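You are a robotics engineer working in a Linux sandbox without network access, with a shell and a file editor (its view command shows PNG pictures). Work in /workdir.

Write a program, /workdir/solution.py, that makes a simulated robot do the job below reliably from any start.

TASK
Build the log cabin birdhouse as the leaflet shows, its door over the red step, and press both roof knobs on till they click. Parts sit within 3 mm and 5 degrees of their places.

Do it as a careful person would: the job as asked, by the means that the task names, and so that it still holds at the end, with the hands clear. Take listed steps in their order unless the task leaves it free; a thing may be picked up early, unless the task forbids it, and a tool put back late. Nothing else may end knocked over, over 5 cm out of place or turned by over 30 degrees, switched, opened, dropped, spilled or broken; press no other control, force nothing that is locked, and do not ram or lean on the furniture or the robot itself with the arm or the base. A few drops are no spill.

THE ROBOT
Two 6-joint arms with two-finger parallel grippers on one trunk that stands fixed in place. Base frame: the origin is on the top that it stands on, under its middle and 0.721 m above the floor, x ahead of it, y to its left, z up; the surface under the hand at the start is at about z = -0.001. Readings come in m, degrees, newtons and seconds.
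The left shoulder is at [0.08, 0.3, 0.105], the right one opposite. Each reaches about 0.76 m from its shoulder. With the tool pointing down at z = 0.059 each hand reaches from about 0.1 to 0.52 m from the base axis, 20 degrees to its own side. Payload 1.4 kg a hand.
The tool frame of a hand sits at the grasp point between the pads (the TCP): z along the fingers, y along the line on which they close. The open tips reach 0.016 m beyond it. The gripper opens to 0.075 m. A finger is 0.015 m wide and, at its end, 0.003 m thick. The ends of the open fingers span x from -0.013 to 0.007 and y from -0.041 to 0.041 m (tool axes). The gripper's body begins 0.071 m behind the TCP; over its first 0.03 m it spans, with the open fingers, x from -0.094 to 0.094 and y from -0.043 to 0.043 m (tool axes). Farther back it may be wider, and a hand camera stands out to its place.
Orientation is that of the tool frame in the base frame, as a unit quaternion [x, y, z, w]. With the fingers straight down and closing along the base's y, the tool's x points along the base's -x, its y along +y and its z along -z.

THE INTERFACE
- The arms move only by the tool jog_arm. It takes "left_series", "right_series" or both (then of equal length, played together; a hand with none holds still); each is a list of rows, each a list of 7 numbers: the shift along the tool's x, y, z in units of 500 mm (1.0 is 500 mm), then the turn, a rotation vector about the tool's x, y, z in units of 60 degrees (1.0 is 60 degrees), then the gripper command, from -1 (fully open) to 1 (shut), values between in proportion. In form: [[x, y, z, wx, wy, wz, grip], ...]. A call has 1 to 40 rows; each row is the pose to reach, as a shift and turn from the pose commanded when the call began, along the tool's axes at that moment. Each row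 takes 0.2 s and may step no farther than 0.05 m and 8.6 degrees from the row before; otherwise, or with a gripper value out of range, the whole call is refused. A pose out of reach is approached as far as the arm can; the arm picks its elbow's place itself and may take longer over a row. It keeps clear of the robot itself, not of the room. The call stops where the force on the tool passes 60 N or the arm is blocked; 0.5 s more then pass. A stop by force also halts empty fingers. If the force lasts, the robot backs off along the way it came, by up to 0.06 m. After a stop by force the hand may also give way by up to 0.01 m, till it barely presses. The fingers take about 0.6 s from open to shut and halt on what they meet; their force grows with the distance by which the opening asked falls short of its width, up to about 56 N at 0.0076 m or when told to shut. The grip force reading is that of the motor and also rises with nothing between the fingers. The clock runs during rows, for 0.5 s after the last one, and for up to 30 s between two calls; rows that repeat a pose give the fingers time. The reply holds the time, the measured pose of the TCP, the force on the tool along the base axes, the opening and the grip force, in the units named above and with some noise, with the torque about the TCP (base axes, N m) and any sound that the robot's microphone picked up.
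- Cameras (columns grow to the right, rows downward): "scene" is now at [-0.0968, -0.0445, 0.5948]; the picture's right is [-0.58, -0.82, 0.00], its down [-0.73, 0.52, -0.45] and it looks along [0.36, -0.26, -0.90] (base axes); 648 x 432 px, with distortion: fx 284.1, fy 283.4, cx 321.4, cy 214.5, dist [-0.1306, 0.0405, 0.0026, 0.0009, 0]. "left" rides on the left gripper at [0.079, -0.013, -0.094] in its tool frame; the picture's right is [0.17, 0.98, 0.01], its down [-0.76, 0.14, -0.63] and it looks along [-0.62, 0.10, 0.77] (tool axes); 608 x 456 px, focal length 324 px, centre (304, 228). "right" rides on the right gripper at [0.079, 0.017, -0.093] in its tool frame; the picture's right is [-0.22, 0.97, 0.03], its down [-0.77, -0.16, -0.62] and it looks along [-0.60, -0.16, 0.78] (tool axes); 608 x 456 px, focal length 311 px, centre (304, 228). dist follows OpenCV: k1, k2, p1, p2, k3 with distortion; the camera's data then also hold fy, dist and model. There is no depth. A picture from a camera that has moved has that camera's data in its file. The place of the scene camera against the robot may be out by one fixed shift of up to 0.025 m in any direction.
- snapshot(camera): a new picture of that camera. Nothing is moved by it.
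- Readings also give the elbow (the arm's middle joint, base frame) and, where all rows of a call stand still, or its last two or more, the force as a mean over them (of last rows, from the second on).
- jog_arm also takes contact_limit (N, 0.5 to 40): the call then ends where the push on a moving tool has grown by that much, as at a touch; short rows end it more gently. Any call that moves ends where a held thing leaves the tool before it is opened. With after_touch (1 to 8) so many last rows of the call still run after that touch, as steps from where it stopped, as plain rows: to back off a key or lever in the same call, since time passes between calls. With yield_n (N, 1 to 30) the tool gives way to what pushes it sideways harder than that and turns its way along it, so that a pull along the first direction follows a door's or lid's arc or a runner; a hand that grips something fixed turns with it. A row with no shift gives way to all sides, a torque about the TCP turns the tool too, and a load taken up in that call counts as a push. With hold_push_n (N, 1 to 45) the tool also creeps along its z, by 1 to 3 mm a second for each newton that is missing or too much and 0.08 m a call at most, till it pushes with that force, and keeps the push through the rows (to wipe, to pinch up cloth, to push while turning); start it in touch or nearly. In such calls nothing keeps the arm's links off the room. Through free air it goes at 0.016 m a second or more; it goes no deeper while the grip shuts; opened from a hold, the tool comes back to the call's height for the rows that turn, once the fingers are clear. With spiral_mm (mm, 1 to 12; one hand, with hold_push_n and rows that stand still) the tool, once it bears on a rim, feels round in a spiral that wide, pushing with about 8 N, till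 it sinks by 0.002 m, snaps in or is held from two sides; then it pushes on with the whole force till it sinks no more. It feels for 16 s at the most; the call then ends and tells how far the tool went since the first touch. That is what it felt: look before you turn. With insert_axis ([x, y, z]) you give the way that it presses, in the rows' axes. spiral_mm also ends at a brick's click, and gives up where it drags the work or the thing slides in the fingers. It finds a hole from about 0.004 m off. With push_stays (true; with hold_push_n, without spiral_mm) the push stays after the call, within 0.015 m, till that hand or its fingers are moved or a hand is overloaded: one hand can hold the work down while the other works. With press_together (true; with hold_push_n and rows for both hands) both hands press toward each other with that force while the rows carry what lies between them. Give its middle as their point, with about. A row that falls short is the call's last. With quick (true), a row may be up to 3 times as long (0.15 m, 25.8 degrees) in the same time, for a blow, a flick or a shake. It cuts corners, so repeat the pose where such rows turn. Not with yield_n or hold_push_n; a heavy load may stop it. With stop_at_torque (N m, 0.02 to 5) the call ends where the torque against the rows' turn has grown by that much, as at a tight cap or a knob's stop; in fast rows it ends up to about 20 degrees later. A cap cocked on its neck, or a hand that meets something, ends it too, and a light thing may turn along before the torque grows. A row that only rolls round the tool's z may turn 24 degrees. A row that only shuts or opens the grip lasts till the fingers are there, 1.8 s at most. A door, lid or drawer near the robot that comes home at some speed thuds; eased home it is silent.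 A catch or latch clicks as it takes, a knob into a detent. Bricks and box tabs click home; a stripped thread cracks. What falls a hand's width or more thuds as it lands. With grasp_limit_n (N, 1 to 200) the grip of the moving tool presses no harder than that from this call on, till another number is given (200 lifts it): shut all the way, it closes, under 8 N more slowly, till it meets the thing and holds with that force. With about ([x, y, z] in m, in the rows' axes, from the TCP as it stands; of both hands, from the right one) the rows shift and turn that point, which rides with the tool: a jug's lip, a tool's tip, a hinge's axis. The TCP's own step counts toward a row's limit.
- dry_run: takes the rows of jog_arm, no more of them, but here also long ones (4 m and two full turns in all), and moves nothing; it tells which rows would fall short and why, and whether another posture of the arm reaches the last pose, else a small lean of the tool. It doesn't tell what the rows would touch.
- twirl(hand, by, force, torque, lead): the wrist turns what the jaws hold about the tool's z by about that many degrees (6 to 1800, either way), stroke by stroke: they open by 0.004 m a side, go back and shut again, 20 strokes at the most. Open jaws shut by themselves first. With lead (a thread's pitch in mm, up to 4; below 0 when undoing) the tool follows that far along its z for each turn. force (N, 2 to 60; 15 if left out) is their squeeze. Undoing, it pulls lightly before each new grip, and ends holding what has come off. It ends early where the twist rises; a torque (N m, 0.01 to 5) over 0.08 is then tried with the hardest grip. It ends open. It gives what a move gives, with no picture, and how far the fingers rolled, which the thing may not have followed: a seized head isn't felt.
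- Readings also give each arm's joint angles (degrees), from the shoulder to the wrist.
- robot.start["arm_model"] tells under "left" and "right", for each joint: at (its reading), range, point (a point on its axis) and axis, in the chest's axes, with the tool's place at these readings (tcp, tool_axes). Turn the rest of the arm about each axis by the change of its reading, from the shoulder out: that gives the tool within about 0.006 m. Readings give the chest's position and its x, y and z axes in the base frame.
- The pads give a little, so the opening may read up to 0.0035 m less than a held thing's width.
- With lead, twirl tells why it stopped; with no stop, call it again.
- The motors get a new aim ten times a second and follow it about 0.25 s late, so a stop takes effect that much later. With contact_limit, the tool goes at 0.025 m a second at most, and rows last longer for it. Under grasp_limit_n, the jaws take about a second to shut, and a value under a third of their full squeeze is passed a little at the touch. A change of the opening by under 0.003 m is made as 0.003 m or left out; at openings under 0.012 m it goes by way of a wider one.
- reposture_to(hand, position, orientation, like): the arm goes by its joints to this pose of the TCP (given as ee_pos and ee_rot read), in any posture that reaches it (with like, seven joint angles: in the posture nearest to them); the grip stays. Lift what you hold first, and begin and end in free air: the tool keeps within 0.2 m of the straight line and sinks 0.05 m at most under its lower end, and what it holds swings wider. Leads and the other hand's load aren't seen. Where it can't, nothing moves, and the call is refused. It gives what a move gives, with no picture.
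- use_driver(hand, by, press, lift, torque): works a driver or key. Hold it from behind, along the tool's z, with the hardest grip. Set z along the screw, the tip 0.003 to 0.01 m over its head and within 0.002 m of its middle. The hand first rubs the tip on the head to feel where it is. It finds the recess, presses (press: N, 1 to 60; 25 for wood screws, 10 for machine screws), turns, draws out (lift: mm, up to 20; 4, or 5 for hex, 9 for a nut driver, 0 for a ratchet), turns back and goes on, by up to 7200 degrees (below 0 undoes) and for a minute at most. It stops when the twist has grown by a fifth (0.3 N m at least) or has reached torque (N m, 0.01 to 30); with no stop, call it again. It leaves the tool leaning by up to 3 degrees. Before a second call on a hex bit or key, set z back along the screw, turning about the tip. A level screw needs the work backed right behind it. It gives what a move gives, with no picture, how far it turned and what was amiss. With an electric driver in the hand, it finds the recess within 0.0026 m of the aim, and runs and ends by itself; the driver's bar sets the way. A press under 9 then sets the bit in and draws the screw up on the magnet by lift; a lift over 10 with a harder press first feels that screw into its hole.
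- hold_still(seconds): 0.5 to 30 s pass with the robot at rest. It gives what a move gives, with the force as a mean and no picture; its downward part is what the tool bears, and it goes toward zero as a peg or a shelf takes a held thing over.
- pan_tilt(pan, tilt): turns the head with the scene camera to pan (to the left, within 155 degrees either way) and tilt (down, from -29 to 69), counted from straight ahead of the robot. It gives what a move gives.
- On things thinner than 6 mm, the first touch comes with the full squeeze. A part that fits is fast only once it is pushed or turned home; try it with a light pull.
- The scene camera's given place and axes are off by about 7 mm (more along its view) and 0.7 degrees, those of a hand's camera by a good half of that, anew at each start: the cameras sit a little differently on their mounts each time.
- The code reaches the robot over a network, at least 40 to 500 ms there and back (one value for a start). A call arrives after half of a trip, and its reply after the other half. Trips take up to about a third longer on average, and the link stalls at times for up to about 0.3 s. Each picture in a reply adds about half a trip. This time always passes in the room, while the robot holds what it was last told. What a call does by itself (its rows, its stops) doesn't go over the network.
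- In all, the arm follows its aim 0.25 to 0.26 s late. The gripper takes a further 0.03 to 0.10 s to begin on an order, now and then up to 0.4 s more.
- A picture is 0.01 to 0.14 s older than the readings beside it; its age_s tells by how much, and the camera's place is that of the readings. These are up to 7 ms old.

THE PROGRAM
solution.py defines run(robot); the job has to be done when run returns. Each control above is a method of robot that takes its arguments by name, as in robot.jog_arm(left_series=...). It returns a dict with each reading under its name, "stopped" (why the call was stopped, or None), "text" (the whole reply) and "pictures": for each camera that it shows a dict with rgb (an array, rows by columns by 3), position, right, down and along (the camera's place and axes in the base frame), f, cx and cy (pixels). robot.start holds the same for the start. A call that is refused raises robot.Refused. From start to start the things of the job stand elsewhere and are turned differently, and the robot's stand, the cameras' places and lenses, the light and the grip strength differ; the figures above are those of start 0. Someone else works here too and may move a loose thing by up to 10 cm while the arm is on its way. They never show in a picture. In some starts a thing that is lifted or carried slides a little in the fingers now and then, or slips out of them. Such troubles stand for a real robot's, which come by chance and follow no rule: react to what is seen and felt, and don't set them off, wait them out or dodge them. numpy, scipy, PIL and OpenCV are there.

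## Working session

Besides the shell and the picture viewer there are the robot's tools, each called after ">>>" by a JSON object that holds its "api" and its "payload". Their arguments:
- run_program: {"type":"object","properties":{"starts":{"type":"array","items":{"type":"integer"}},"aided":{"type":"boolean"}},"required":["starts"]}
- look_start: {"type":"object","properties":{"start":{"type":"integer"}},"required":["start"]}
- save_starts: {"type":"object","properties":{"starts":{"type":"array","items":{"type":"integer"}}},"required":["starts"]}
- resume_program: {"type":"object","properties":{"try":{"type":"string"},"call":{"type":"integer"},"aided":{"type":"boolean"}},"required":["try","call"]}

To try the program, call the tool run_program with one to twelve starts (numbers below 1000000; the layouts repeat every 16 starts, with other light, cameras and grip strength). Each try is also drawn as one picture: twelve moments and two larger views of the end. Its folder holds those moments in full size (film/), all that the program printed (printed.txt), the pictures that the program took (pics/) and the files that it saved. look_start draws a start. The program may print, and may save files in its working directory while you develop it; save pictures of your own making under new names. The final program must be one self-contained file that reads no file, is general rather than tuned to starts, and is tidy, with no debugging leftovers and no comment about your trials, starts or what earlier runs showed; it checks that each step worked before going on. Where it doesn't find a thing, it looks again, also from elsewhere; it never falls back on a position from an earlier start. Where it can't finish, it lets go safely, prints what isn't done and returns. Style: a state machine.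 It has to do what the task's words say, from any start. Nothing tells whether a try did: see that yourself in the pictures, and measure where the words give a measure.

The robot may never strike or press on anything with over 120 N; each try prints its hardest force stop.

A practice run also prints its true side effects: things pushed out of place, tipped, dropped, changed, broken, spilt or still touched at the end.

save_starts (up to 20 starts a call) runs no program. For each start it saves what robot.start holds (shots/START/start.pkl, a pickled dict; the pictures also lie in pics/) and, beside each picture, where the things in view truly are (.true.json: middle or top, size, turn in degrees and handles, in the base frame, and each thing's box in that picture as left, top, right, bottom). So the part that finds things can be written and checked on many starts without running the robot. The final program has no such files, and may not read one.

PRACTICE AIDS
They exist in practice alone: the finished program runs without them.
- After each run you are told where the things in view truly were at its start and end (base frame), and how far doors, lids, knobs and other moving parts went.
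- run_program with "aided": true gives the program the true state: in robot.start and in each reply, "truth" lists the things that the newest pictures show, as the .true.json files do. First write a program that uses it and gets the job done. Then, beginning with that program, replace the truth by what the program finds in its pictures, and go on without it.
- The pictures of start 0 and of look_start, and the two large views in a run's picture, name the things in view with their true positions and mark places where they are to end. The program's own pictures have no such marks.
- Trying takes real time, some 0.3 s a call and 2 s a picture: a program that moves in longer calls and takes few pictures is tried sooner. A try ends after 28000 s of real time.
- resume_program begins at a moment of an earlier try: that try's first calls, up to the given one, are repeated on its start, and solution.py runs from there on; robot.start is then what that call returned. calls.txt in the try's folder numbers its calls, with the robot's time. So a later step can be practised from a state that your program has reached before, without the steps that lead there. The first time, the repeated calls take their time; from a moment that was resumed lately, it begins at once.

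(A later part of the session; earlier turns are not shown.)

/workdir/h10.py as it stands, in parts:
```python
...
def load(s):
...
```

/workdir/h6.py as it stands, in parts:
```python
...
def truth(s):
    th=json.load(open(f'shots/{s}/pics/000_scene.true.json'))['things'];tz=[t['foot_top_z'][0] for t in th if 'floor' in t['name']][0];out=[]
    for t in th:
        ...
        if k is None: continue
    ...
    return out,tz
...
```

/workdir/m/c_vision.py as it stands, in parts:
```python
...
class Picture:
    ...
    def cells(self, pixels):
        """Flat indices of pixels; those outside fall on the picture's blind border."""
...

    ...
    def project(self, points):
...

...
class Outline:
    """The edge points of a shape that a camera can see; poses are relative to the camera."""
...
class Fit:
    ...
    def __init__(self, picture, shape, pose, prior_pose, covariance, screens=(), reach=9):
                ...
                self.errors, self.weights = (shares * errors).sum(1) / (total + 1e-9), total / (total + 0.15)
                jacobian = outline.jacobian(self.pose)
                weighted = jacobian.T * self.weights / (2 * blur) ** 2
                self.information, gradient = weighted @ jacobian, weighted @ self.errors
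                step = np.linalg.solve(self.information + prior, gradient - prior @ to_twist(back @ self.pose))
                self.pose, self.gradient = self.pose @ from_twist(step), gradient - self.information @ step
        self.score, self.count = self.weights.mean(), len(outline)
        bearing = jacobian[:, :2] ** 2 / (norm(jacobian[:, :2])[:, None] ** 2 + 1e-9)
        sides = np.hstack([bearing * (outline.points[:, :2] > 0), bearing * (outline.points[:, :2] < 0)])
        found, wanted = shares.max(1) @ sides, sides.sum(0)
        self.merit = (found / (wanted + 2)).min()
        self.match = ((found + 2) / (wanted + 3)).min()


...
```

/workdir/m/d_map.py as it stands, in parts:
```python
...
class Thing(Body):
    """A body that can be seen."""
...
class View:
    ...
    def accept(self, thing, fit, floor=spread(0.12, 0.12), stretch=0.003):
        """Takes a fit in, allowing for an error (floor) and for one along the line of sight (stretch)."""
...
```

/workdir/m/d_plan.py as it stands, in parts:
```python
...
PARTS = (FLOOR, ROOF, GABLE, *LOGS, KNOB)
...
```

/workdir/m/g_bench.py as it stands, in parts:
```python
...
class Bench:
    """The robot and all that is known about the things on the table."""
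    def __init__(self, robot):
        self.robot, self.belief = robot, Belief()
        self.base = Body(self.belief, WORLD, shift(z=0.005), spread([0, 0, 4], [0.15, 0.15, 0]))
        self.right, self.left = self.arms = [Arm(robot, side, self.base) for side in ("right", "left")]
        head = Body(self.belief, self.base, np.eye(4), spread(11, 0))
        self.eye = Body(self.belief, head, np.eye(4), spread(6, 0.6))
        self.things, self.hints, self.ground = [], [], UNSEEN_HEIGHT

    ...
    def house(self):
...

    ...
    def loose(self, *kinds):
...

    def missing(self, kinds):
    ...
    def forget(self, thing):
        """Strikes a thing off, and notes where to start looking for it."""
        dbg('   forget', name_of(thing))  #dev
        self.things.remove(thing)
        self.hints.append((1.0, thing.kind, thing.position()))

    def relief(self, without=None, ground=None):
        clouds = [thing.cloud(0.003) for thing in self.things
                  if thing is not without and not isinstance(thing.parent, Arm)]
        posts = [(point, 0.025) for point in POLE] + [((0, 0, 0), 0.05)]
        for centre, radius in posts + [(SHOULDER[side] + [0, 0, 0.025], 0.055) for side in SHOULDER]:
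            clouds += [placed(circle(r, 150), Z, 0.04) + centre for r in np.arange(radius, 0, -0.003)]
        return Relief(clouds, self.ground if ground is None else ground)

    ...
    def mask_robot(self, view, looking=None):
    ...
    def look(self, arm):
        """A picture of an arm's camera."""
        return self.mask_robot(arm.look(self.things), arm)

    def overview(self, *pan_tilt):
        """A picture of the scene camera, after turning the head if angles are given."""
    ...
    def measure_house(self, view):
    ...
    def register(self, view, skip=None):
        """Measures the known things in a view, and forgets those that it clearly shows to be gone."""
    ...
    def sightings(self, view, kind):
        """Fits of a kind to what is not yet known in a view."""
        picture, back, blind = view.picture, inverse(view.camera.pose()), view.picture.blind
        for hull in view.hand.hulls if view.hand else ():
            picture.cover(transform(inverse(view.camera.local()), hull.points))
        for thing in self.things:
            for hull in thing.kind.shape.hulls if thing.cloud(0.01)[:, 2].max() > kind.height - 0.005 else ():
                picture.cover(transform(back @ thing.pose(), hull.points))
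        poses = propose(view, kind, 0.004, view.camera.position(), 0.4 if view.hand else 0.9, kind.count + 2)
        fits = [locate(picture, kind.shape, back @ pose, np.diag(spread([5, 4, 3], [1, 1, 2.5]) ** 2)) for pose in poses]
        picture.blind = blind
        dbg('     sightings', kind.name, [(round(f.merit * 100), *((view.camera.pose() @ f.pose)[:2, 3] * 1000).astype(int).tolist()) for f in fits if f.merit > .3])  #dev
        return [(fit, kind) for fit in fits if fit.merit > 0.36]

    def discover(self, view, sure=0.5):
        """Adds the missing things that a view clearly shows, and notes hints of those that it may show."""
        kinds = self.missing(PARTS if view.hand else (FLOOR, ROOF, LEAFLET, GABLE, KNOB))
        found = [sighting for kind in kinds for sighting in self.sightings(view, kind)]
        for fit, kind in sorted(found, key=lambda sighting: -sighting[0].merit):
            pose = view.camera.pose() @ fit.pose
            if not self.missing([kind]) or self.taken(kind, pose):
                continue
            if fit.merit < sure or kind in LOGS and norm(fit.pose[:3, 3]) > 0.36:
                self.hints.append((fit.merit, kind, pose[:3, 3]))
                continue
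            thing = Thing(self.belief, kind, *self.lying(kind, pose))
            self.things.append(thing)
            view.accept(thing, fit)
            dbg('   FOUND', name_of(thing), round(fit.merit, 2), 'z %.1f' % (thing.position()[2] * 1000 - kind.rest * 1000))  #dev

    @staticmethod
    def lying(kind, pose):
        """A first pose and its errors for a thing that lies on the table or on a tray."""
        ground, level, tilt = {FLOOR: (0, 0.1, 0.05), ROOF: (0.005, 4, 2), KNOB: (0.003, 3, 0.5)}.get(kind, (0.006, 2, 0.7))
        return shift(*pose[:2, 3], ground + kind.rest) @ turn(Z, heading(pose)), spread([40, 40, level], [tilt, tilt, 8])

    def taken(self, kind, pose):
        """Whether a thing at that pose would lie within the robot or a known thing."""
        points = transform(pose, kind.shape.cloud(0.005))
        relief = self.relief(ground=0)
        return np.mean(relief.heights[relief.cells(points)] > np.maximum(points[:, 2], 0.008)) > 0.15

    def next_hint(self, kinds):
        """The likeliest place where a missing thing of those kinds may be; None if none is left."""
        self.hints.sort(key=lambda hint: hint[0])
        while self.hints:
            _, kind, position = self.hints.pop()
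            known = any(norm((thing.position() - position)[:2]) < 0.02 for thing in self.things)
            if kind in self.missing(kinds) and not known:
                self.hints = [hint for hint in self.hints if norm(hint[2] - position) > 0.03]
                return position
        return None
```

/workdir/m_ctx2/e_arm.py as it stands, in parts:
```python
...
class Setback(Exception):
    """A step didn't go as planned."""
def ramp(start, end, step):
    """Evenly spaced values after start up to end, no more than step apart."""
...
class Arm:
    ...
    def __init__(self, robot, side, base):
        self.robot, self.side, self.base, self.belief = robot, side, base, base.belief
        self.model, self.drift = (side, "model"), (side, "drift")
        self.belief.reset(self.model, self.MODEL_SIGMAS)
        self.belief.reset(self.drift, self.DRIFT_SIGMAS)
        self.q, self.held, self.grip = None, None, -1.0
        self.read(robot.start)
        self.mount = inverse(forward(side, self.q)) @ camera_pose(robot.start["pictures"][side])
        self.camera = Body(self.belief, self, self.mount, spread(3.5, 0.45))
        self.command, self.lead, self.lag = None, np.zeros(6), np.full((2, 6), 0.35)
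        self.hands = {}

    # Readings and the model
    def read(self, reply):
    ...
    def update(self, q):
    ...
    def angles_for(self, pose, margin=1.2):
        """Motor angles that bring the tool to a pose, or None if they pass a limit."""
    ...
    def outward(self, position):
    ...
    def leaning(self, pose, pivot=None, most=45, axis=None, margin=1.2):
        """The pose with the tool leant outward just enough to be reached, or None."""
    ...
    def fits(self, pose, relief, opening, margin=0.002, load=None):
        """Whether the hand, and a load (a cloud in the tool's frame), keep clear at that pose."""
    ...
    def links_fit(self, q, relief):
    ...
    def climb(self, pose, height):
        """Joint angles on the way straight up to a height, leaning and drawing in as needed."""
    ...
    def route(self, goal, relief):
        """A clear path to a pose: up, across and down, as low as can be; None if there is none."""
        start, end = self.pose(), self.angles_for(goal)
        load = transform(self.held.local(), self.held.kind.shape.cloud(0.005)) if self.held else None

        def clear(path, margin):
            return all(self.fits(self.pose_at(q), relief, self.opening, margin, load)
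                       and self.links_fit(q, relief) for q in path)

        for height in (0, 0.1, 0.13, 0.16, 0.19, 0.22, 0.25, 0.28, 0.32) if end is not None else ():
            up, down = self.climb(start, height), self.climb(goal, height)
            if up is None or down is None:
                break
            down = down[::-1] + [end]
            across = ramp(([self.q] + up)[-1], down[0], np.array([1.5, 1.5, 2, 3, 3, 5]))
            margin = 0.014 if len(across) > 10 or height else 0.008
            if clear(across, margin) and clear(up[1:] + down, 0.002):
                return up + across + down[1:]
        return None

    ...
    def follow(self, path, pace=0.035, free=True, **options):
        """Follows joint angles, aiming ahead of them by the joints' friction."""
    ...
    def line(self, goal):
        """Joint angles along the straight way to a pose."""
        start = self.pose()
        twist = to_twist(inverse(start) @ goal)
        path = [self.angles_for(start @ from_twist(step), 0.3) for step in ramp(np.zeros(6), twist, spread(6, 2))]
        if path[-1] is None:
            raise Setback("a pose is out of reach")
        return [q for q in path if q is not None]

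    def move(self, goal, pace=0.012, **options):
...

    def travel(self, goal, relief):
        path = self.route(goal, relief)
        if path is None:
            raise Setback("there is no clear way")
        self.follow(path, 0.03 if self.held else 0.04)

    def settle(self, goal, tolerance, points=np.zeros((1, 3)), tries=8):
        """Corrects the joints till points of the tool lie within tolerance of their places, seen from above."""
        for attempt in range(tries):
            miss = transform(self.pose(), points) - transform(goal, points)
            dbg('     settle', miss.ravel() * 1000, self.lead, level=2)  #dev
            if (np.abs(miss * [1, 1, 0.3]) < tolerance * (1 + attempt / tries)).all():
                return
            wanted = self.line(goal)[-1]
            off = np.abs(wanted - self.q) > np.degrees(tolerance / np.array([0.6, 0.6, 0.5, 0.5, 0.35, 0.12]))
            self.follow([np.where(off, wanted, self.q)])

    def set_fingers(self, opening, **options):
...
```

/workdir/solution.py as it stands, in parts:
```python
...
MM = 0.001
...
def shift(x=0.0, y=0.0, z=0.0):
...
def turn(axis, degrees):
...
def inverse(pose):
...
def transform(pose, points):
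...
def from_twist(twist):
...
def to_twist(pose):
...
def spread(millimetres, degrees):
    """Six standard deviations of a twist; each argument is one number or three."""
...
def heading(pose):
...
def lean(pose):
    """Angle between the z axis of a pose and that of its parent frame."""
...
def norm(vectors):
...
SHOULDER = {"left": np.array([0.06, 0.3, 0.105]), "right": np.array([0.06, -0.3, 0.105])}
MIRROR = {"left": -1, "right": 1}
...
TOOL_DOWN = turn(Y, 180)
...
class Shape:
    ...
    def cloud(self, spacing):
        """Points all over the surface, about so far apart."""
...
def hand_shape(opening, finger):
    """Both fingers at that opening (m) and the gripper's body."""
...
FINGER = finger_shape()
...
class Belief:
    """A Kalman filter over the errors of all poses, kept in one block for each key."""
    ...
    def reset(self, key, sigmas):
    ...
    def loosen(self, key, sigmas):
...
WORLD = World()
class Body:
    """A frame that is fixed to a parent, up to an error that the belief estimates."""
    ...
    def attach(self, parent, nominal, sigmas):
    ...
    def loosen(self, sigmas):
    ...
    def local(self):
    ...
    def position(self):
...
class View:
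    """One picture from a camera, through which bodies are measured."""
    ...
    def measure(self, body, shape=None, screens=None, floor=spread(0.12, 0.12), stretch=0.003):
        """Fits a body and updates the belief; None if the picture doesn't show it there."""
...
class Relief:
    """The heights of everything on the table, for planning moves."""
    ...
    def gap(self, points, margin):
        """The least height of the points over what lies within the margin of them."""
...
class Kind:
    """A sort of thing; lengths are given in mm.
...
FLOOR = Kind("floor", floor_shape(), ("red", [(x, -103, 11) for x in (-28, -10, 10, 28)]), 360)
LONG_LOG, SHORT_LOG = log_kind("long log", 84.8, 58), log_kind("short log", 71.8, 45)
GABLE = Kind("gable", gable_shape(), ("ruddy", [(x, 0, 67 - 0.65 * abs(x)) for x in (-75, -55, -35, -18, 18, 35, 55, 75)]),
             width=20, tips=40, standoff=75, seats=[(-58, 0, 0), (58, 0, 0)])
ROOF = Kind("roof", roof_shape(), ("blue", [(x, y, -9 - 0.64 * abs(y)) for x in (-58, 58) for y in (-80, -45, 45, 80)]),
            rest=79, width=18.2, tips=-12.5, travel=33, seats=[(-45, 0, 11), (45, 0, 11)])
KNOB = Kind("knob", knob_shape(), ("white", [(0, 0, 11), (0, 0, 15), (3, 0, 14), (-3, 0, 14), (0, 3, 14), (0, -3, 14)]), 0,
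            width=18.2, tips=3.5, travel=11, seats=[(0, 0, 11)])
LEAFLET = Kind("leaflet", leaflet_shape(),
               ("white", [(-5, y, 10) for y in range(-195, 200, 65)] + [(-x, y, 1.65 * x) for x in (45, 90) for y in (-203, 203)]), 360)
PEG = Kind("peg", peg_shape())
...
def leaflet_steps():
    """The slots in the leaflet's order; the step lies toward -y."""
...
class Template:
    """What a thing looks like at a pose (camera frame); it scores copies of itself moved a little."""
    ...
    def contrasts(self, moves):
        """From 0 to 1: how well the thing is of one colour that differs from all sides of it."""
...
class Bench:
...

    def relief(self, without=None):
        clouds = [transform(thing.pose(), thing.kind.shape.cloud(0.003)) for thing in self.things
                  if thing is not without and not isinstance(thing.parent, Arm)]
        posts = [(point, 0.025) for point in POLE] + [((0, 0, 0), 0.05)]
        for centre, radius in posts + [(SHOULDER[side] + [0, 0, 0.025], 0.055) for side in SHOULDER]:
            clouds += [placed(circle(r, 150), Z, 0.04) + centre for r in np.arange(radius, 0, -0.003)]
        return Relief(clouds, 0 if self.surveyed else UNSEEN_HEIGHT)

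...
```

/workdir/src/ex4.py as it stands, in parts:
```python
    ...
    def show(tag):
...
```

```bash
cd /workdir && python - <<'E'
p='/workdir/m/c_vision.py';s=open(p).read()
s=s.replace('''        sides = np.hstack([bearing * (outline.points[:, :2] > 0), bearing * (outline.points[:, :2] < 0)])
''','''        beyond = (2 * outline.points > shape.points.min(0) + shape.points.max(0))[:, :2]
        sides = np.hstack([bearing * beyond, bearing * ~beyond])
''')
open(p,'w').write(s)
p='/workdir/m/g_bench.py';s=open(p).read()
a=s.index("        dbg('     sightings'")
s=s[:a]+'''        dbg('     sightings', kind.name, [(round(f.merit * 100), *((view.camera.pose() @ f.pose)[:2, 3] * 1000).astype(int).tolist()) for f in fits if f.merit > .3])  #dev
        return [(fit, kind) for fit in fits if fit.merit > 0.35
                and (kind is not KNOB or Template(picture, kind, fit.pose).contrasts(np.zeros((1, 3)))[0] > 0.7)]

    def discover(self, view, sure=0.5):
        """Adds the missing things that a view clearly shows, and notes hints of those that it may show."""
        for rivals in [[FLOOR], [ROOF], [GABLE], LOGS, [KNOB]] if view.hand else [[LEAFLET], [FLOOR], [ROOF], [GABLE], [KNOB]]:
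            found = [sighting for kind in rivals if self.missing(rivals) for sighting in self.sightings(view, kind)]
            claimed = []
            for fit, kind in sorted(found, key=lambda sighting: -sighting[0].merit):
                pose = view.camera.pose() @ fit.pose
                if self.taken(kind, pose, claimed):
                    continue
                claimed.append(transform(pose, kind.shape.cloud(0.003)))
                if fit.merit < sure + (kind in LOGS) * max(0, norm(fit.pose[:3, 3]) - 0.3):
                    self.hints.append((fit.merit, kind, pose))
                elif self.missing([kind]):
                    thing = Thing(self.belief, kind, *self.lying(kind, pose))
                    self.things.append(thing)
                    view.accept(thing, fit)
                    dbg('   FOUND', name_of(thing), round(fit.merit, 2), 'z %.1f' % (thing.position()[2] * 1000 - kind.rest * 1000))  #dev

    @staticmethod
    def lying(kind, pose):
        """A first pose and its errors for a thing that lies on the table or on a tray."""
        ground, level, tilt = {FLOOR: (0, 0.1, 0.05), LEAFLET: (0, 4, 2), ROOF: (0.005, 4, 2),
                               KNOB: (0.003, 3, 0.5)}.get(kind, (0.006, 2, 0.7))
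        return shift(*pose[:2, 3], ground + kind.rest) @ turn(Z, heading(pose)), spread([40, 40, level], [tilt, tilt, 8])

    def taken(self, kind, pose, claimed=()):
        """Whether a thing at that pose would lie within something else or behind the leaflet."""
        points = transform(pose, kind.shape.cloud(0.005))
        relief = Relief([np.zeros((1, 3)), *claimed, *(thing.cloud(0.003) for thing in self.things if thing.parent is WORLD)], 0)
        return (np.mean(relief.heights[relief.cells(points)] > np.maximum(points[:, 2], 0.008)) > 0.15
                or any((inverse(leaflet.pose()) @ pose)[0, 3] < -0.03 for leaflet in self.loose(LEAFLET)))

    def next_hint(self, kinds):
        """The likeliest place where a missing thing of those kinds may be; None if none is left."""
        self.hints.sort(key=lambda hint: hint[0])
        for hint in self.hints[::-1]:
            _, kind, pose = hint
            if kind in self.missing(kinds) and not self.taken(kind, pose):
                self.hints = [other for other in self.hints if norm((other[2] - pose)[:3, 3]) > 0.03]
                return pose[:3, 3]
        return None
'''
s=s.replace("self.hints.append((1.0, thing.kind, thing.position()))","self.hints.append((1.0, thing.kind, thing.pose()))")
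s=s.replace("def relief(self, without=None, ground=None):","def relief(self, without=None):").replace("self.ground if ground is None else ground","self.ground")
s=s.replace('''        return self.mask_robot(arm.look(self.things), arm)''','''        return self.mask_robot(arm.look(self.things), arm)''')
open(p,'w').write(s)
E
cat > m/h_task.py <<'E'


# --------------------------------------------------------------------------------- planning

FINGER_END = FINGER.hulls[0].points
CLEARANCE = 0.013


def grasp_pose(kind, offset, pitch):
    """The tool in the frame of a part: offset along it toward the camera, and pitched."""
    tool = turn(X, 180) @ turn(Y, pitch)
    middle = transform(tool, np.array([-0.002, 0, 0.009]))
    return shift(offset - middle[0], 0, kind.tips - transform(tool, FINGER_END)[:, 2].min()) @ tool


def grasps(kind, arm):
    """Grasps with their costs; upright ones that let the camera see the near seat are best."""
    for (rank, offset), pitch in itertools.product(enumerate(kind.offsets), (0, 7, -7, 14, -14, 21, -21, 28, -28)):
        grasp = grasp_pose(kind, offset, pitch)
        corner = transform(inverse(grasp @ arm.camera.local()), kind.seats[-1] * [1, 1, 0] + [0.012, 0, 0.008])
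        unseen = kind is not KNOB and corner[1] / corner[2] < -arm.half_view
        yield abs(pitch) / 10 + rank / 3 + unseen, grasp


def yaws(kind):
    """The turns of a part that make no difference."""
    return range(0, 360, kind.period or 15)


def tool_over(arm, kind, place, grasp, height):
    """The tool that holds a part so high over its place; a roof may tilt about the pegs for it."""
    tool = shift(z=height) @ place @ grasp
    if kind is not ROOF:
        return tool
    pivot = transform(place, kind.seats.mean(0)) - [0, 0, np.clip(kind.travel - height, 0, 0.022) / 2]
    leant = arm.leaning(tool, pivot, 4 + 300 * max(height, 0), place[:3, 0])
    return tool if leant is None else leant


def awkwardness(arm, low, high, relief, opening, margin=2.5):
    """The cost of coming down from one tool pose to another; None if the arm can't."""
    angles = [arm.angles_for(pose, margin) for pose in (low, high)]
    if any(q is None for q in angles) or not all(arm.fits(pose, relief, opening) for pose in (low, high)):
        return None
    if not arm.links_fit(angles[0], relief):
        return None
    _, _, elbow, _, _, roll = angles[0]
    return abs(roll) / 200 + max(0, 45 - elbow) / 20 + max(0, elbow - 125) / 15


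def ways_down(arm, kind, place, grasp, relief, margin=2.5):
    """Costs and turns with which an arm can set a part down at a place."""
    ways = []
    for yaw in yaws(kind):
        low, high = (tool_over(arm, kind, place @ turn(Z, yaw), grasp, z) for z in (0, kind.travel + 0.008))
        cost = awkwardness(arm, low, high, relief, kind.width + 0.01, 1 if kind is ROOF else margin)
        if cost is not None:
            ways.append((cost + lean(inverse(place @ turn(Z, yaw) @ grasp) @ high) / 5, yaw))
    return ways


class Plan:
    """Which arm takes which part with what grasp, and the spot that it goes to, if not to the house."""

    def __init__(self, cost, arm, part, yaw, grasp, spot=None):
        self.cost, self.arm, self.part, self.yaw, self.grasp, self.spot = cost, arm, part, yaw, grasp, spot

    def pick_pose(self):
        return self.part.pose() @ turn(Z, self.yaw) @ self.grasp


def ways_up(arm, part, pose, options, relief):
    """Plans to pick a part that lies at a pose, with one of these costs and grasps."""
    plans = []
    for (cost, grasp), yaw in itertools.product(options, yaws(part.kind)):
        low = pose @ turn(Z, yaw) @ grasp
        extra = awkwardness(arm, low, shift(z=0.03) @ low, relief, part.kind.width + CLEARANCE)
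        if extra is not None:
            extra += sum(2 * np.exp(-norm(to_twist(inverse(failed) @ low) / spread(20, 30)) ** 2) + 0.5
                         for side, failed in part.failures if side == arm.side)
            plans.append(Plan(cost + extra, arm, part, yaw, grasp))
    return plans


def fitting_grasps(arm, kind, place, relief):
    """The costs and grasps with which an arm can set a part down at a place."""
    ways = [(cost, grasp, ways_down(arm, kind, place, grasp, relief)) for cost, grasp in grasps(kind, arm)]
    return [(cost + min(down)[0], grasp) for cost, grasp, down in ways if down]


def cheapest(plans):
    return min(plans, key=lambda plan: plan.cost, default=None)


def best_plan(bench, parts, target, spots):
    """The easiest way to get one of the parts to the target, if need be by way of a free spot."""
    kind, right, relief = parts[0].kind, bench.right, bench.relief()
    options = fitting_grasps(right, kind, target, relief)
    reliefs = {part: bench.relief(part) for part in parts}
    plans = [plan for part in parts for plan in ways_up(right, part, part.pose(), options, reliefs[part])]
    if not plans or cheapest(plans).cost > 4:
        for spot in spots:
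            place = spot @ shift(z=kind.rest)
            onward = cheapest(ways_up(right, Thing(Belief(), kind, place, np.zeros(6)), place, options, relief))
            if onward is None or relief.gap(transform(place, kind.shape.cloud(0.005)), 0.004) < 0:
                continue
            for arm in bench.arms:
                handovers = fitting_grasps(arm, kind, place, relief)
                for part in parts:
                    for plan in ways_up(arm, part, part.pose(), handovers, reliefs[part]):
                        plan.cost, plan.spot = (plan.cost + onward.cost) / 2 + 3, place
                        plans.append(plan)
    return cheapest(plans)


# ---------------------------------------------------------------------------- state machine

SEATED = spread([0.6, 0.6, 0.25], [1.0, 0.2, 0.4])
GRIPPED = spread([1.2, 0.4, 1.2], [1.5, 1.0, 0.5])


class Builder:
    """Each state is a method that does one step, checks it and returns the next state."""

    def __init__(self, robot):
        self.robot, self.bench = robot, Bench(robot)
        self.slots, self.spots, self.plan, self.yaw = leaflet_steps(), [], None, 0
        self.working, self.setbacks = set(self.bench.arms), 0

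    def run(self):
        state = self.overlook
        state = dev_resume(self, state)  #dev
        while state:
            dbg('==', state.__name__, self.slot.name if self.slot else '', 't=%.0f' % max(a.reply['t'] for a in self.bench.arms), 'call', CALLS[0])  #dev
            try:
                state = state()
            except (Setback, self.robot.Refused) as setback:
                print(f"{state.__name__}: {setback}")
                dbg('!! SETBACK', setback)  #dev
                state = None
            state = dev_hook(self, state)  #dev

    # The house

    @property
    def slot(self):
        """The next empty slot."""
        return next((slot for slot in self.slots if slot.part is None), None)

    def target(self):
        """Where the next part belongs, given where the parts below it are."""
        slot = self.slot
        points = np.array([transform(support.part.local() @ inverse(support.nominal), point) if support else point
                           for support, point in zip(slot.supports, transform(slot.nominal, slot.kind.seats))])
        along = points[-1] - points[0]
        rotation = turn(Z, np.degrees(np.arctan2(along[1], along[0])))
        return self.bench.house.pose() @ shift(*points.mean(0)) @ rotation @ shift(*-slot.kind.seats.mean(0))

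    def measure_seat(self, view):
        """Measures the house and the parts that carry the next one."""
        fit = self.bench.measure_house(view)
        for support in filter(None, self.slot.supports):
            view.measure(support.part, PEG if self.slot.kind is KNOB else None)
        return fit

    # Getting about

    def use(self, arm):
        """Gets the other arm out of the way."""
        for other in self.working - {arm}:
            self.park(other)
        self.working = {arm}

    def park(self, arm):
        if not any(self.station(arm, azimuth, 0.25, 0.22) for azimuth in (-55, -80, -30)):
            raise Setback("an arm can't get out of the way")

    def station(self, arm, azimuth, radius, height):
        """Goes to a place over the table, given as seen from the arm's shoulder; False if it can't."""
        pose = shift(*SHOULDER[arm.side][:2], height) @ turn(Z, MIRROR[arm.side] * azimuth) @ shift(radius) @ TOOL_DOWN
        return arm.reach([arm.leaning(pose, margin=3)], self.bench.relief())

    def viewpoint(self, arm, point, aside=0, distance=0.25, azimuth=None):
        """Looks at a point from that azimuth, or from so far aside of the arm's own, as nearly as can be."""
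        self.use(arm)
        if azimuth is None:
            x, y, _ = -arm.outward(point)
            azimuth = np.degrees(np.arctan2(y, x)) + aside
        aim = transform(arm.camera.local(), np.array([0, -0.28, 0.96]))
        aims = [arm.camera.local()[:3, 3] + (aim - arm.camera.local()[:3, 3]) * (distance + more) for more in (0, 0.05)]
        poses = (arm.leaning(shift(*point) @ turn(Z, azimuth + off) @ turn(X, 180) @ shift(*-aim), point, margin=3)
                 for off in (0, 20, -20, 40, -40, 70, -70, 100, -100, 140, -140) for aim in aims)
        return self.bench.look(arm) if arm.reach(poses, self.bench.relief()) else None

    def standing_off(self, arm, pose, height, aside=(0, 0, 0)):
        """Looks from above a working pose, set back so that the camera sees all of the work."""
        poses = (arm.leaning(shift(*aside) @ shift(z=height + extra) @ pose @ shift(back))
                 for extra in (0, 0.015, 0.035, 0.06) for back in (0.02, 0))
        if not arm.reach(poses, self.bench.relief()):
            raise Setback("there is no clear way")
        return self.bench.look(arm)

    def examine(self, view, sure=0.5):
        if view:
            self.bench.register(view)
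            self.bench.discover(view, sure)

    def sweep(self, arm, azimuths, radius, kinds):
        """Looks over the table from these stations, and closer wherever a missing thing may be."""
        bench = self.bench
        for azimuth in azimuths:
            if bench.missing(kinds):
                self.use(arm)
                if arm.opening > 0.01:
                    arm.set_fingers(0.002)
                if self.station(arm, azimuth, radius, 0.19) or self.station(arm, azimuth, radius, 0.24):
                    self.examine(bench.look(arm))

    def follow_hints(self, kinds, most=8):
        for _ in range(most):
            point = self.bench.next_hint(kinds)
            if point is None:
                return
            dbg('   hint', point * 1000)  #dev
            left = point[1] > 0 and norm(point[:2] - SHOULDER["right"][:2]) > 0.5 - 0.2 * (point[0] < 0.12)
            arm = self.bench.left if left else self.bench.right
            if left:
                self.calibrate_left()
            if arm.opening > 0.01:
                arm.set_fingers(0.002)
            self.examine(self.viewpoint(arm, point), 0.44)

    def calibrate_left(self):
        """Before its first work, the left arm learns its errors from what the right one has found."""
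        arm = self.bench.left
        if not arm.calibrated:
            self.use(arm)
            for azimuth in (50, 75, 25):
                if self.station(arm, azimuth, 0.25, 0.19):
                    self.examine(self.bench.look(arm))
            arm.calibrated = True

    # States that look round

    def overlook(self):
        """The scene camera's first look, with the right arm to one side and then to the other."""
        bench = self.bench
        for arm in bench.arms:
            fingers = Body(bench.belief, arm, np.eye(4), spread(0.2, 0.1))
            view = View(self.robot.start["pictures"][arm.side], arm.camera, [])
            view.measure(fingers, hand_shape(arm.opening, FINGER), [], spread(0.4, 0.8), 0.012)
            arm.set_fingers(0.002)
        self.use(bench.right)
        for azimuth, pan, tilt in ((50, -72, 69), (-70, -12, 66)):
            self.station(bench.right, azimuth, 0.25, 0.19)
            self.examine(bench.overview(pan, tilt))
        return self.calibrate

    def calibrate(self):
        """Looks at the floor from three sides, which tells the right arm's errors."""
        bench, seen = self.bench, 0
        for aside, distance in ((0, 0.27), (70, 0.24), (-70, 0.24), (35, 0.27), (-35, 0.27)):
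            if bench.house is None:
                self.follow_hints([FLOOR], 3)
                self.sweep(bench.right, (-25, 0, 25, -50, 50), 0.18, [FLOOR])
            if bench.house is None:
                raise Setback("the floor can't be found")
            view = self.viewpoint(bench.right, bench.house.position(), aside, distance)
            if view and bench.measure_house(view):
                seen += 1
            elif view:
                bench.forget(bench.house)
                bench.discover(view)
            if seen == 3:
                return self.survey
        raise Setback("the floor can't be measured")

    def survey(self):
        bench = self.bench
        self.sweep(bench.right, (-22, -48, -74, -100), 0.23, [ROOF, LONG_LOG])
        self.follow_hints([ROOF, LONG_LOG])
        self.sweep(bench.right, (5, 32, 58), 0.23, PARTS)
        self.follow_hints(PARTS)
        if not bench.missing([ROOF, GABLE]):
            bench.ground = 0
        return self.choose

    def search(self):
        """Looks everywhere for a part of the kind that is needed next."""
        bench, kinds = self.bench, [self.slot.kind]
        self.follow_hints(kinds)
        for azimuth, pan, tilt in ((-70, -12, 66), (50, -72, 69)):
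            if bench.missing(kinds) and kinds[0] not in LOGS:
                self.use(bench.right)
                self.station(bench.right, azimuth, 0.25, 0.24)
                self.examine(bench.overview(pan, tilt))
                self.follow_hints(kinds)
        for radius in (0.2, 0.3):
            self.sweep(bench.right, range(70, -120, -24), radius, kinds)
            self.follow_hints(kinds)
            if bench.missing(kinds):
                self.calibrate_left()
                self.sweep(bench.left, range(95, -10, -24), radius, kinds)
                self.follow_hints(kinds)
        if bench.missing(kinds):
            raise Setback(f"a {kinds[0].name} can't be found")
        return self.choose

    def find_door(self):
        """Looks at the gables' faces till it is plain which one has the door."""
        for side, gable in itertools.product((90, -90), self.bench.loose(GABLE)):
            if self.door_gable() is None:
                point = gable.position() + [0, 0, 0.03]
                x, y, _ = -self.bench.right.outward(point)
                azimuths = sorted((heading(gable.pose()) + side, heading(gable.pose()) - side),
                                  key=lambda azimuth: -side * (x * np.cos(np.radians(azimuth)) + y * np.sin(np.radians(azimuth))))
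                self.examine(self.viewpoint(self.bench.right, point, distance=0.22, azimuth=azimuths[0]))
        if self.door_gable() is None:
            raise Setback("the door can't be made out")
        return self.choose

    def door_gable(self):
        gables = self.bench.loose(GABLE)
        marks = [np.median(gable.door_marks) if gable.door_marks else 0.5 for gable in gables]
        return gables[np.argmax(marks)] if max(marks, default=0) > 0.6 and np.ptp(marks + [0.5]) > 0.15 else None

    # States that build

    def choose(self):
        bench, slot = self.bench, self.slot
        if slot is None:
            return self.finish
        parts = bench.loose(slot.kind)
        if not parts or slot.kind is GABLE and bench.missing([GABLE]):
            return self.search
        if slot.door:
            if self.door_gable() is None:
                return self.find_door
            parts = [self.door_gable()]
        self.plan = plan = best_plan(bench, parts, self.target(), self.spots)
        if plan is None:
            raise Setback(f"no {slot.kind.name} can be reached")
        dbg('   plan', plan.arm.side, name_of(plan.part), round(plan.cost, 2), plan.yaw, plan.grasp[:3, 3] * 1000, round(180 - lean(plan.grasp)), plan.spot is not None and plan.spot[:3, 3] * 1000)  #dev
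        if plan.arm is bench.left and not plan.arm.calibrated:
            self.calibrate_left()
            return self.choose
        return self.approach

    def approach(self):
        """Goes over the part and makes sure of it and of its neighbours."""
        bench, arm, part = self.bench, self.plan.arm, self.plan.part
        self.use(arm)
        arm.set_fingers(part.kind.width + CLEARANCE)
        view = self.standing_off(arm, self.plan.pick_pose(), part.kind.standoff)
        if not view.measure(part):
            bench.forget(part)
            self.follow_hints([part.kind], 1)
            return self.choose
        bench.register(view, part)
        return self.grasp

    def grasp(self):
        arm, part = self.plan.arm, self.plan.part
        kind, goal = part.kind, self.plan.pick_pose()
        above = kind.height - kind.rest - kind.tips + 0.003 if kind is not GABLE else 0.026
        arm.move(shift(z=above + 0.009) @ goal)
        arm.move(shift(z=above) @ goal)
        arm.settle(shift(z=above) @ goal, 0.0015)
        arm.move(goal, 0.008)
        arm.settle(goal, 0.0007 if kind is KNOB else 0.001, tries=3)
        dbg('   at pick', to_twist(inverse(goal) @ arm.pose()) * U)  #dev
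        lying, tool = part.pose() @ turn(Z, self.plan.yaw), arm.pose()
        arm.set_fingers(0)
        dbg('   width', arm.opening)  #dev
        if abs(arm.opening - kind.width + 0.001) > 0.0025:
            raise Setback(f"the fingers missed the {kind.name}")
        slack = to_twist(self.plan.grasp @ inverse(tool) @ lying) * [1, 0, 1, 0, 1, 0]
        part.attach(arm, inverse(self.plan.grasp) @ from_twist(slack), GRIPPED)
        arm.held = part
        self.spots.append(lying @ shift(z=-kind.rest))
        arm.move(arm.leaning(shift(z=0.03) @ arm.pose()))
        return self.carry

    def place(self):
        """Where the part in hand is to go."""
        return (self.target() if self.plan.spot is None else self.plan.spot) @ turn(Z, self.yaw)

    def tool_over(self, height):
        part = self.plan.part
        return tool_over(self.plan.arm, part.kind, self.place(), inverse(part.local()), height)

    def measure_held(self, view):
        part = self.plan.part
        part.loosen(spread([1.5, 0, 1.5], [0, 1.5, 0]))
        if not view.measure(part):
            part.loosen(spread([6, 0.3, 4], [3, 9, 1]))
            if not view.measure(part):
                raise Setback(f"the {part.kind.name} has shifted in the hand")

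    def carry(self):
        bench, arm, part = self.bench, self.plan.arm, self.plan.part
        self.yaw = 0
        ways = ways_down(arm, part.kind, self.place(), inverse(part.local()), bench.relief(), 1)
        if not ways:
            raise Setback(f"the {part.kind.name} can't be set down as it is held")
        self.yaw = min(ways)[1]
        to_house = self.plan.spot is None
        inward = (bench.house.position() - self.place()[:3, 3]) * [1, 1, 0] * to_house * (part.kind is not KNOB)
        view = self.standing_off(arm, self.tool_over(0), max(0.04, part.kind.travel + 0.03), inward * 0.6)
        self.measure_held(view)
        if not to_house:
            bench.register(view)
            return self.set_down
        if not self.measure_seat(view) and part.kind is not ROOF:
            raise Setback("the house isn't where it was")
        return self.seat

    def set_down(self):
        """Lays the part on a free spot."""
        arm, part = self.plan.arm, self.plan.part
        arm.move(self.tool_over(0.012))
        arm.settle(self.tool_over(0.012), 0.001, tries=3)
        arm.move(self.tool_over(-0.002), 0.004, free=False)
        arm.set_fingers(part.kind.width + 0.01)
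        arm.held, part.failures = None, []
        part.attach(WORLD, self.place(), spread([2, 2, 1], [0.5, 0.5, 1.5]))
        arm.move(arm.leaning(shift(z=part.kind.standoff) @ arm.pose()))
        self.bench.register(self.bench.look(arm))
        return self.choose

    def misfit(self):
        """Where the seats of the part in hand are against their places, in the slot's axes."""
        seats = self.slot.kind.seats
        return transform(inverse(self.place()) @ self.plan.part.pose(), seats) - seats

    def line_up(self):
        """Brings the part to just over its seat, by the hand camera."""
        arm, part = self.plan.arm, self.plan.part
        travel = part.kind.travel
        arm.move(self.tool_over(travel + 0.007))
        view = self.bench.look(arm)
        dbg('   before look', self.misfit().ravel() * 1000)  #dev
        self.measure_held(view)
        self.measure_seat(view)
        dbg('   after look', self.misfit().ravel() * 1000)  #dev
        hover = self.tool_over(travel + 0.003)
        arm.move(hover)
        arm.settle(hover, 0.0004, transform(part.local(), part.kind.seats))
        dbg('   hover', self.misfit().ravel() * 1000, arm.force)  #dev

    def seen_seated(self):
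        """Whether the camera shows the part in hand to be down in its seat."""
        arm, part = self.plan.arm, self.plan.part
        arm.belief.loosen(arm.drift, spread(1.5, 0.5))
        part.loosen(spread([0.3, 0.1, 0.5], [0.5, 0.7, 0.2]))
        self.bench.house.loosen(spread([0.5, 0.5, 0], [0, 0, 0.3]))
        view = self.bench.look(arm)
        view.measure(part)
        self.measure_seat(view)
        dbg('   SEEN', self.misfit().ravel() * 1000)  #dev
        return self.misfit()[:, 2].max() < 0.002

    def seat(self):
        arm, part = self.plan.arm, self.plan.part
        travel = part.kind.travel
        if part.kind is KNOB:
            return self.press
        arm.move(arm.leaning(self.tool_over(travel + 0.016)))
        for attempt in range(5):
            self.line_up()
            for height in ramp(travel, -0.003, 0.0095):
                arm.move(self.tool_over(height), 0.003, free=False)
                dbg('   pressed', round(height * 1000), self.misfit().ravel() * 1000, arm.force)  #dev
                if self.misfit()[:, 2].mean() > height + 0.005:
                    break
            if self.seen_seated():
                return self.release
            arm.move(arm.leaning(self.tool_over(travel + 0.012)))
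            arm.belief.reset(arm.drift, arm.DRIFT_SIGMAS)
        raise Setback(f"the {part.kind.name} doesn't go in")

    def press(self):
        """Pushes the knob down its peg, harder step by step, till it clicks."""
        arm, part = self.plan.arm, self.plan.part
        self.line_up()
        rest = arm.force
        for height in np.arange(0.007, -0.04, -0.003):
            arm.move(self.tool_over(height), 0.003, free=False)
            dbg('   pressed', round(height * 1000), self.misfit().ravel() * 1000, arm.force - rest, arm.lead, [l for l in arm.reply['text'].splitlines() if 'sound' in l or 'click' in l], list(arm.reply)[-4:])  #dev
            if "click" in arm.reply["text"] or (arm.force - rest)[2] > 45:
                break
        arm.move(self.tool_over(-0.002), 0.006, free=False)
        self.seen_seated()
        return self.release

    def release(self):
        bench, arm, part, slot = self.bench, self.plan.arm, self.plan.part, self.slot
        tool = self.tool_over(0)
        arm.move(self.tool_over(-0.0005), free=False)
        arm.set_fingers(part.kind.width + 0.01)
        arm.held = None
        arm.belief.reset(arm.drift, arm.DRIFT_SIGMAS)
        part.attach(bench.house, slot.nominal, spread([1.5, 1.5, 2], [3, 1.5, 1]))
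        bench.house.loosen(spread([0.5, 0.5, 0], [0, 0, 0.3]))
        for q in arm.climb(tool, tool[2, 3] + part.kind.standoff - 0.01),:
            arm.follow(q, 0.012)
        inward = (bench.house.position() - part.position()) * [1, 1, 0]
        view = self.standing_off(arm, tool, part.kind.standoff, inward * 0.6 * (part.kind is not KNOB))
        self.measure_seat(view)
        if not view.measure(part):
            raise Setback(f"the {part.kind.name} isn't in its place")
        error = transform(inverse(slot.nominal) @ part.local(), slot.kind.seats) - slot.kind.seats
        dbg('   PLACED', error.ravel() * 1000)  #dev
        if np.abs(error).max() > 0.0028:
            raise Setback(f"the {part.kind.name} isn't seated")
        part.attach(bench.house, slot.nominal, SEATED)
        view.measure(part)
        if part.kind is ROOF:
            for support in slot.supports:
                support.part.loosen(spread(0.3, [0.7, 0, 0]))
        slot.part = part
        return self.choose

    def finish(self):
        for arm in self.working:
            self.park(arm)
        return None


def run(robot):
    Builder(robot).run()
E
python - <<'E'
p='/workdir/m/e_arm.py';s=open(p).read()
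a=s.index('    def travel(self');b=s.index('    def settle(self')
s=s[:a]+'''    def reach(self, goals, relief):
        """Travels to the first of the poses to which there is a clear way; False if there is none."""
        for goal in goals:
            path = None if goal is None else self.route(goal, relief)
            if path:
                self.follow(path, 0.03 if self.held else 0.04)
                return True
        return False

'''+s[b:]
s=s.replace('''        self.hands = {}
''','''        self.half_view = (robot.start["pictures"][side]["cy"] - 13) / robot.start["pictures"][side]["f"]
        self.hands, self.calibrated = {}, False
''')
s=s.replace('''        for height in (0, 0.1, 0.13, 0.16, 0.19, 0.22, 0.25, 0.28, 0.32) if end is not None else ():
''','''        if end is None or not clear([end], 0.002):
            return None
        for height in (0, 0.1, 0.13, 0.16, 0.19, 0.22, 0.25, 0.28, 0.32):
''')
s=s.replace('''        """Joint angles along the straight way to a pose."""
''','''        """Joint angles along the straight way to a pose."""
        if goal is None:
            raise Setback("a pose is out of reach")
''')
open(p,'w').write(s)
E
cat > m/z_dev.py <<'E'


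# dev
import pickle, time, io, os, zlib
U = np.r_[[1000] * 3, [57.2958] * 3]
np.set_printoptions(precision=1, suppress=True, linewidth=200)
TRACE, LINES, T0, CALLS, PICS, CK = [], [], time.time(), [0], [], {}
LIMIT, RESUME = 99, None
def dbg(*a, level=1):
    LINES.append(' '.join(str(x) for x in a))
def name_of(b):
    if not hasattr(b, 'kind'): return 'body'
    return b.kind.name + '@%d,%d' % tuple(b.position()[:2] * 1000)
def trace_fit(view, body, shape, pose, cov, fit, screens):
    ch = to_twist(inverse(pose) @ fit.pose) * U
    dbg('     fit', getattr(view, 'no', '?'), name_of(body), 'n=%d sc=%.2f m=%.2f' % (fit.count, fit.score, fit.match), ch, 'sd', np.sqrt(np.diag(cov)) * U)
    o0 = Outline(view.picture, shape, pose, screens)
    TRACE.append(dict(no=getattr(view, 'no', None), name=name_of(body), prior=o0.pixels.astype(np.float16), pose=fit.pose, cam=view.camera.pose(), score=fit.score,
                      px=view.picture.project(transform(fit.pose, fit.outline.points)).astype(np.float32), w=fit.weights.astype(np.float16) if fit.count else np.zeros(len(fit.outline))))
_vi = View.__init__
def _view_init(self, data, *a, **k):
    _vi(self, data, *a, **k); self.no = len(PICS)
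    PICS.append(dict({k: v for k, v in data.items() if k != 'rgb'}, png=cv2.imencode('.png', data['rgb'][:, :, ::-1])[1], cam=self.camera.pose()))
View.__init__ = _view_init
class Counted:
    def __init__(self, robot): self.__dict__['r'] = robot
    def __getattr__(self, n):
        f = getattr(self.r, n)
        if n in ('start', 'Refused'): return f
        def g(**k):
            CALLS[0] += 1; r = f(**k)
            for l in r.get('text', '').splitlines():
                if 'sound' in l.lower() or 'heard' in l.lower(): dbg('   SOUND', l)
            return r
        return g
def _named(robot):
    d = {k: v for k, v in globals().items() if isinstance(v, (type, Kind, World))}; d['robot'] = robot
    return {k: v for k, v in d.items() if not isinstance(v, type) or v.__module__ == Kind.__module__}
def dev_save(b, state):
    ids = {id(v): k for k, v in _named(b.robot).items()}; f = io.BytesIO(); p = pickle.Pickler(f)
    p.persistent_id = lambda o: ids.get(id(o)); keep = [(a.hands, a.reply) for a in b.bench.arms]
    for a in b.bench.arms: a.hands, a.reply = {}, {'t': a.reply['t'], 'text': a.reply['text']}
    p.dump((b.__dict__, state.__name__))
    for a, k in zip(b.bench.arms, keep): a.hands, a.reply = k
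    return zlib.compress(f.getvalue(), 1)
def dev_load(b, blob):
    u = pickle.Unpickler(io.BytesIO(zlib.decompress(blob))); u.persistent_load = _named(b.robot).get
    d, name = u.load(); b.__dict__.update(d); return getattr(b, name)
def dev_resume(b, state):
    if RESUME is None: return state
    CALLS[0] = RESUME[0]; return dev_load(b, RESUME[1])
def dev_hook(b, state):
    if state and state.__name__ in ('choose', 'seat', 'recover'): CK[CALLS[0]] = dev_save(b, state)
    return None if len(b.bench.mounted) >= LIMIT else state
def run(robot):
    b = Builder.__new__(Builder)
    try:
        robot = Counted(robot)
        if RESUME is None: b.__init__(robot)
        else: b.robot = robot
        b.run()
    except Exception:
        import traceback; traceback.print_exc(); dbg(traceback.format_exc())
    for a in b.bench.arms: dbg(a.side, 'model', a.belief[a.model][:9].round(2).tolist(), 'cam', a.belief[a.camera] * U, 'lag', a.lag.round(2).tolist())
    print('placed', sum(s.part is not None for s in b.slots), 'pictures', len(PICS), 'real %.0f cpu %.0f' % (time.time() - T0, time.process_time()), 'sim', max(a.reply['t'] for a in b.bench.arms))
    open('dbg.txt', 'w').write('\n'.join(LINES)); pickle.dump((PICS, TRACE), open('trace.pkl', 'wb')); pickle.dump(CK, open('ck.pkl', 'wb'))
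E
cat > build.py <<'E'
import glob,sys,re,pickle,base64
final='final' in sys.argv
src=''
for f in sorted(glob.glob('/workdir/m/[a-y]_*.py')): src+=open(f).read()
if final: src=''.join(l for l in src.splitlines(True) if not l.rstrip().endswith('#dev'))
else:
    src+=open('/workdir/m/z_dev.py').read()
    for a in sys.argv[1:]:
        if '=' in a: src+=a+'\n'
        if '@' in a:   # runs/NNN_startK@call
            d,c=a.split('@');ck=pickle.load(open(f'/workdir/runs/{d}/ck.pkl','rb'));c=max(k for k in ck if k<=int(c));print('resume at call',c)
            pickle.dump((c,ck[c]),open('/workdir/resume.pkl','wb'))
            src+="import base64\nRESUME=(%d,base64.b64decode(%r))\n"%(c,base64.b64encode(ck[c]))
open('/workdir/solution.py','w').write(src);compile(src,'solution.py','exec');print(len(src.splitlines()),'lines',len(src)//1000,'kB')
E
cat > t8.py <<'E'
# offline plan feasibility over all layouts
__name__='x';exec(open('h6.py').read())
KN={0:[(266,93),(22,83)],1:[(306,-95),(379,-109)],2:[(296,156),(248,122)],3:[(295,116),(276,-92)],4:[(95,-155),(395,-81)],5:[(102,125),(295,176)],6:[(224,195),(20,129)],8:[(179,145),(-76,-72)],9:[(145,-9),(252,96)],11:[(271,151),(136,105)],13:[(197,-28),(386,71)],14:[(221,171),(-26,121)]}
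LF={0:(-126,-256,-3),1:(-155,-255,-23),4:(-90,-264,-30),8:(-115,-337,7),14:(-38,-310,16),5:(-50,-281,12)}
for s in map(int,sys.argv[1:]):
    class R: start=pickle.load(open(f'shots/{s}/start.pkl','rb'))
    B=Builder(R);b=B.bench;b.ground=0;tr,_=truth(s);t0=time.time()
    b.things+=[Thing(b.belief,k,T,spread(1,1)) for k,T,_ in tr if k is not KNOB]+[Thing(b.belief,KNOB,shift(x*MM,y*MM,.003),spread(1,1)) for x,y in KN.get(s%16,[])]
    if s%16 in LF: x,y,h=LF[s%16];b.things.append(Thing(b.belief,LEAFLET,shift(x*MM,y*MM)@turn(Z,h),spread(1,1)))
    row=[]
    for sl in B.slots:
        parts=b.loose(sl.kind)
        for _ in range(3):
            p=best_plan(b,parts,B.target(),B.spots) if parts else None
            if p is None: break
            B.spots.append(p.part.pose()@shift(z=-sl.kind.rest))
            if p.spot is None: break
            row.append(p.arm.side[0].upper()+'%.1f>'%p.cost);p.part.attach(WORLD,p.spot,spread(1,1))
        row.append(sl.kind.name[0]+('NONE' if p is None else '%.1f'%p.cost+('p%.0f'%(180-lean(p.grasp)))*(sl.kind not in LOGS)))
        sl.part=p.part if p else (parts[0] if parts else Thing(b.belief,sl.kind,np.eye(4),spread(1,1)));sl.part.attach(b.house,sl.nominal,SEATED)
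    print(s,'%.0fs'%(time.time()-t0),*row,flush=True)
E
export OMP_NUM_THREADS=1 OPENBLAS_NUM_THREADS=1; (python t8.py 0 1 2 3 4 5 6 7 & python t8.py 8 9 10 11 12 13 14 15; wait) 2>&1 | tail -20
```

```text
Traceback (most recent call last):
  File "/workdir/t8.py", line 7, in <module>
    B=Builder(R);b=B.bench;b.ground=0;tr,_=truth(s);t0=time.time()
                                           ~~~~~^^^
  File "<string>", line 9, in truth
  File "<string>", line 9, in <genexpr>
TypeError: 'in <string>' requires string as left operand, not int
Traceback (most recent call last):
  File "/workdir/t8.py", line 7, in <module>
    B=Builder(R);b=B.bench;b.ground=0;tr,_=truth(s);t0=time.time()
                                           ~~~~~^^^
  File "<string>", line 9, in truth
  File "<string>", line 9, in <genexpr>
TypeError: 'in <string>' requires string as left operand, not int
```

```bash
cd /workdir && sed -i 's/^KN={0/KB={0/; s/KN.get/KB.get/' t8.py; export OMP_NUM_THREADS=1 OPENBLAS_NUM_THREADS=1; (python t8.py 0 1 2 3 4 5 6 7 & python t8.py 8 9 10 11 12 13 14 15; wait) 2>&1 | tail -20
```

```text
      ~~~~~~~~~^^^^^^^^^^^^^^^^^^^^^^^^^^^^
  File "/workdir/m/h_task.py", line 98, in best_plan
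    options = fitting_grasps(right, kind, target, relief)
  File "/workdir/m/h_task.py", line 87, in fitting_grasps
    ways = [(cost, grasp, ways_down(arm, kind, place, grasp, relief)) for cost, grasp in grasps(kind, arm)]
                          ~~~~~~~~~^^^^^^^^^^^^^^^^^^^^^^^^^^^^^^^^^
  File "/workdir/m/h_task.py", line 56, in ways_down
    cost = awkwardness(arm, low, high, relief, kind.width + 0.01, 1 if kind is ROOF else margin)
  File "/workdir/m/h_task.py", line 45, in awkwardness
    if not arm.links_fit(angles[0], relief):
           ~~~~~~~~~~~~~^^^^^^^^^^^^^^^^^^^
  File "/workdir/m/e_arm.py", line 117, in links_fit
    return relief.gap(points[norm(points[:, :2] - SHOULDER[self.side][:2]) > 0.13], 0.04) > 0.05
           ~~~~~~~~~~^^^^^^^^^^^^^^^^^^^^^^^^^^^^^^^^^^^^^^^^^^^^^^^^^^^^^^^^^^^^^^^^^^^^
  File "/workdir/m/d_map.py", line 186, in gap
    return (points[..., 2] - self.widened[margin][self.cells(points)]).min()
           ~~~~~~~~~~~~~~~~~~~~~~~~~~~~~~~~~~~~~~~~~~~~~~~~~~~~~~~~~~~~~~~^^
    return umr_minimum(a, axis, None, out, keepdims, initial, where)
ValueError: zero-size array to reduction operation minimum which has no identity
```

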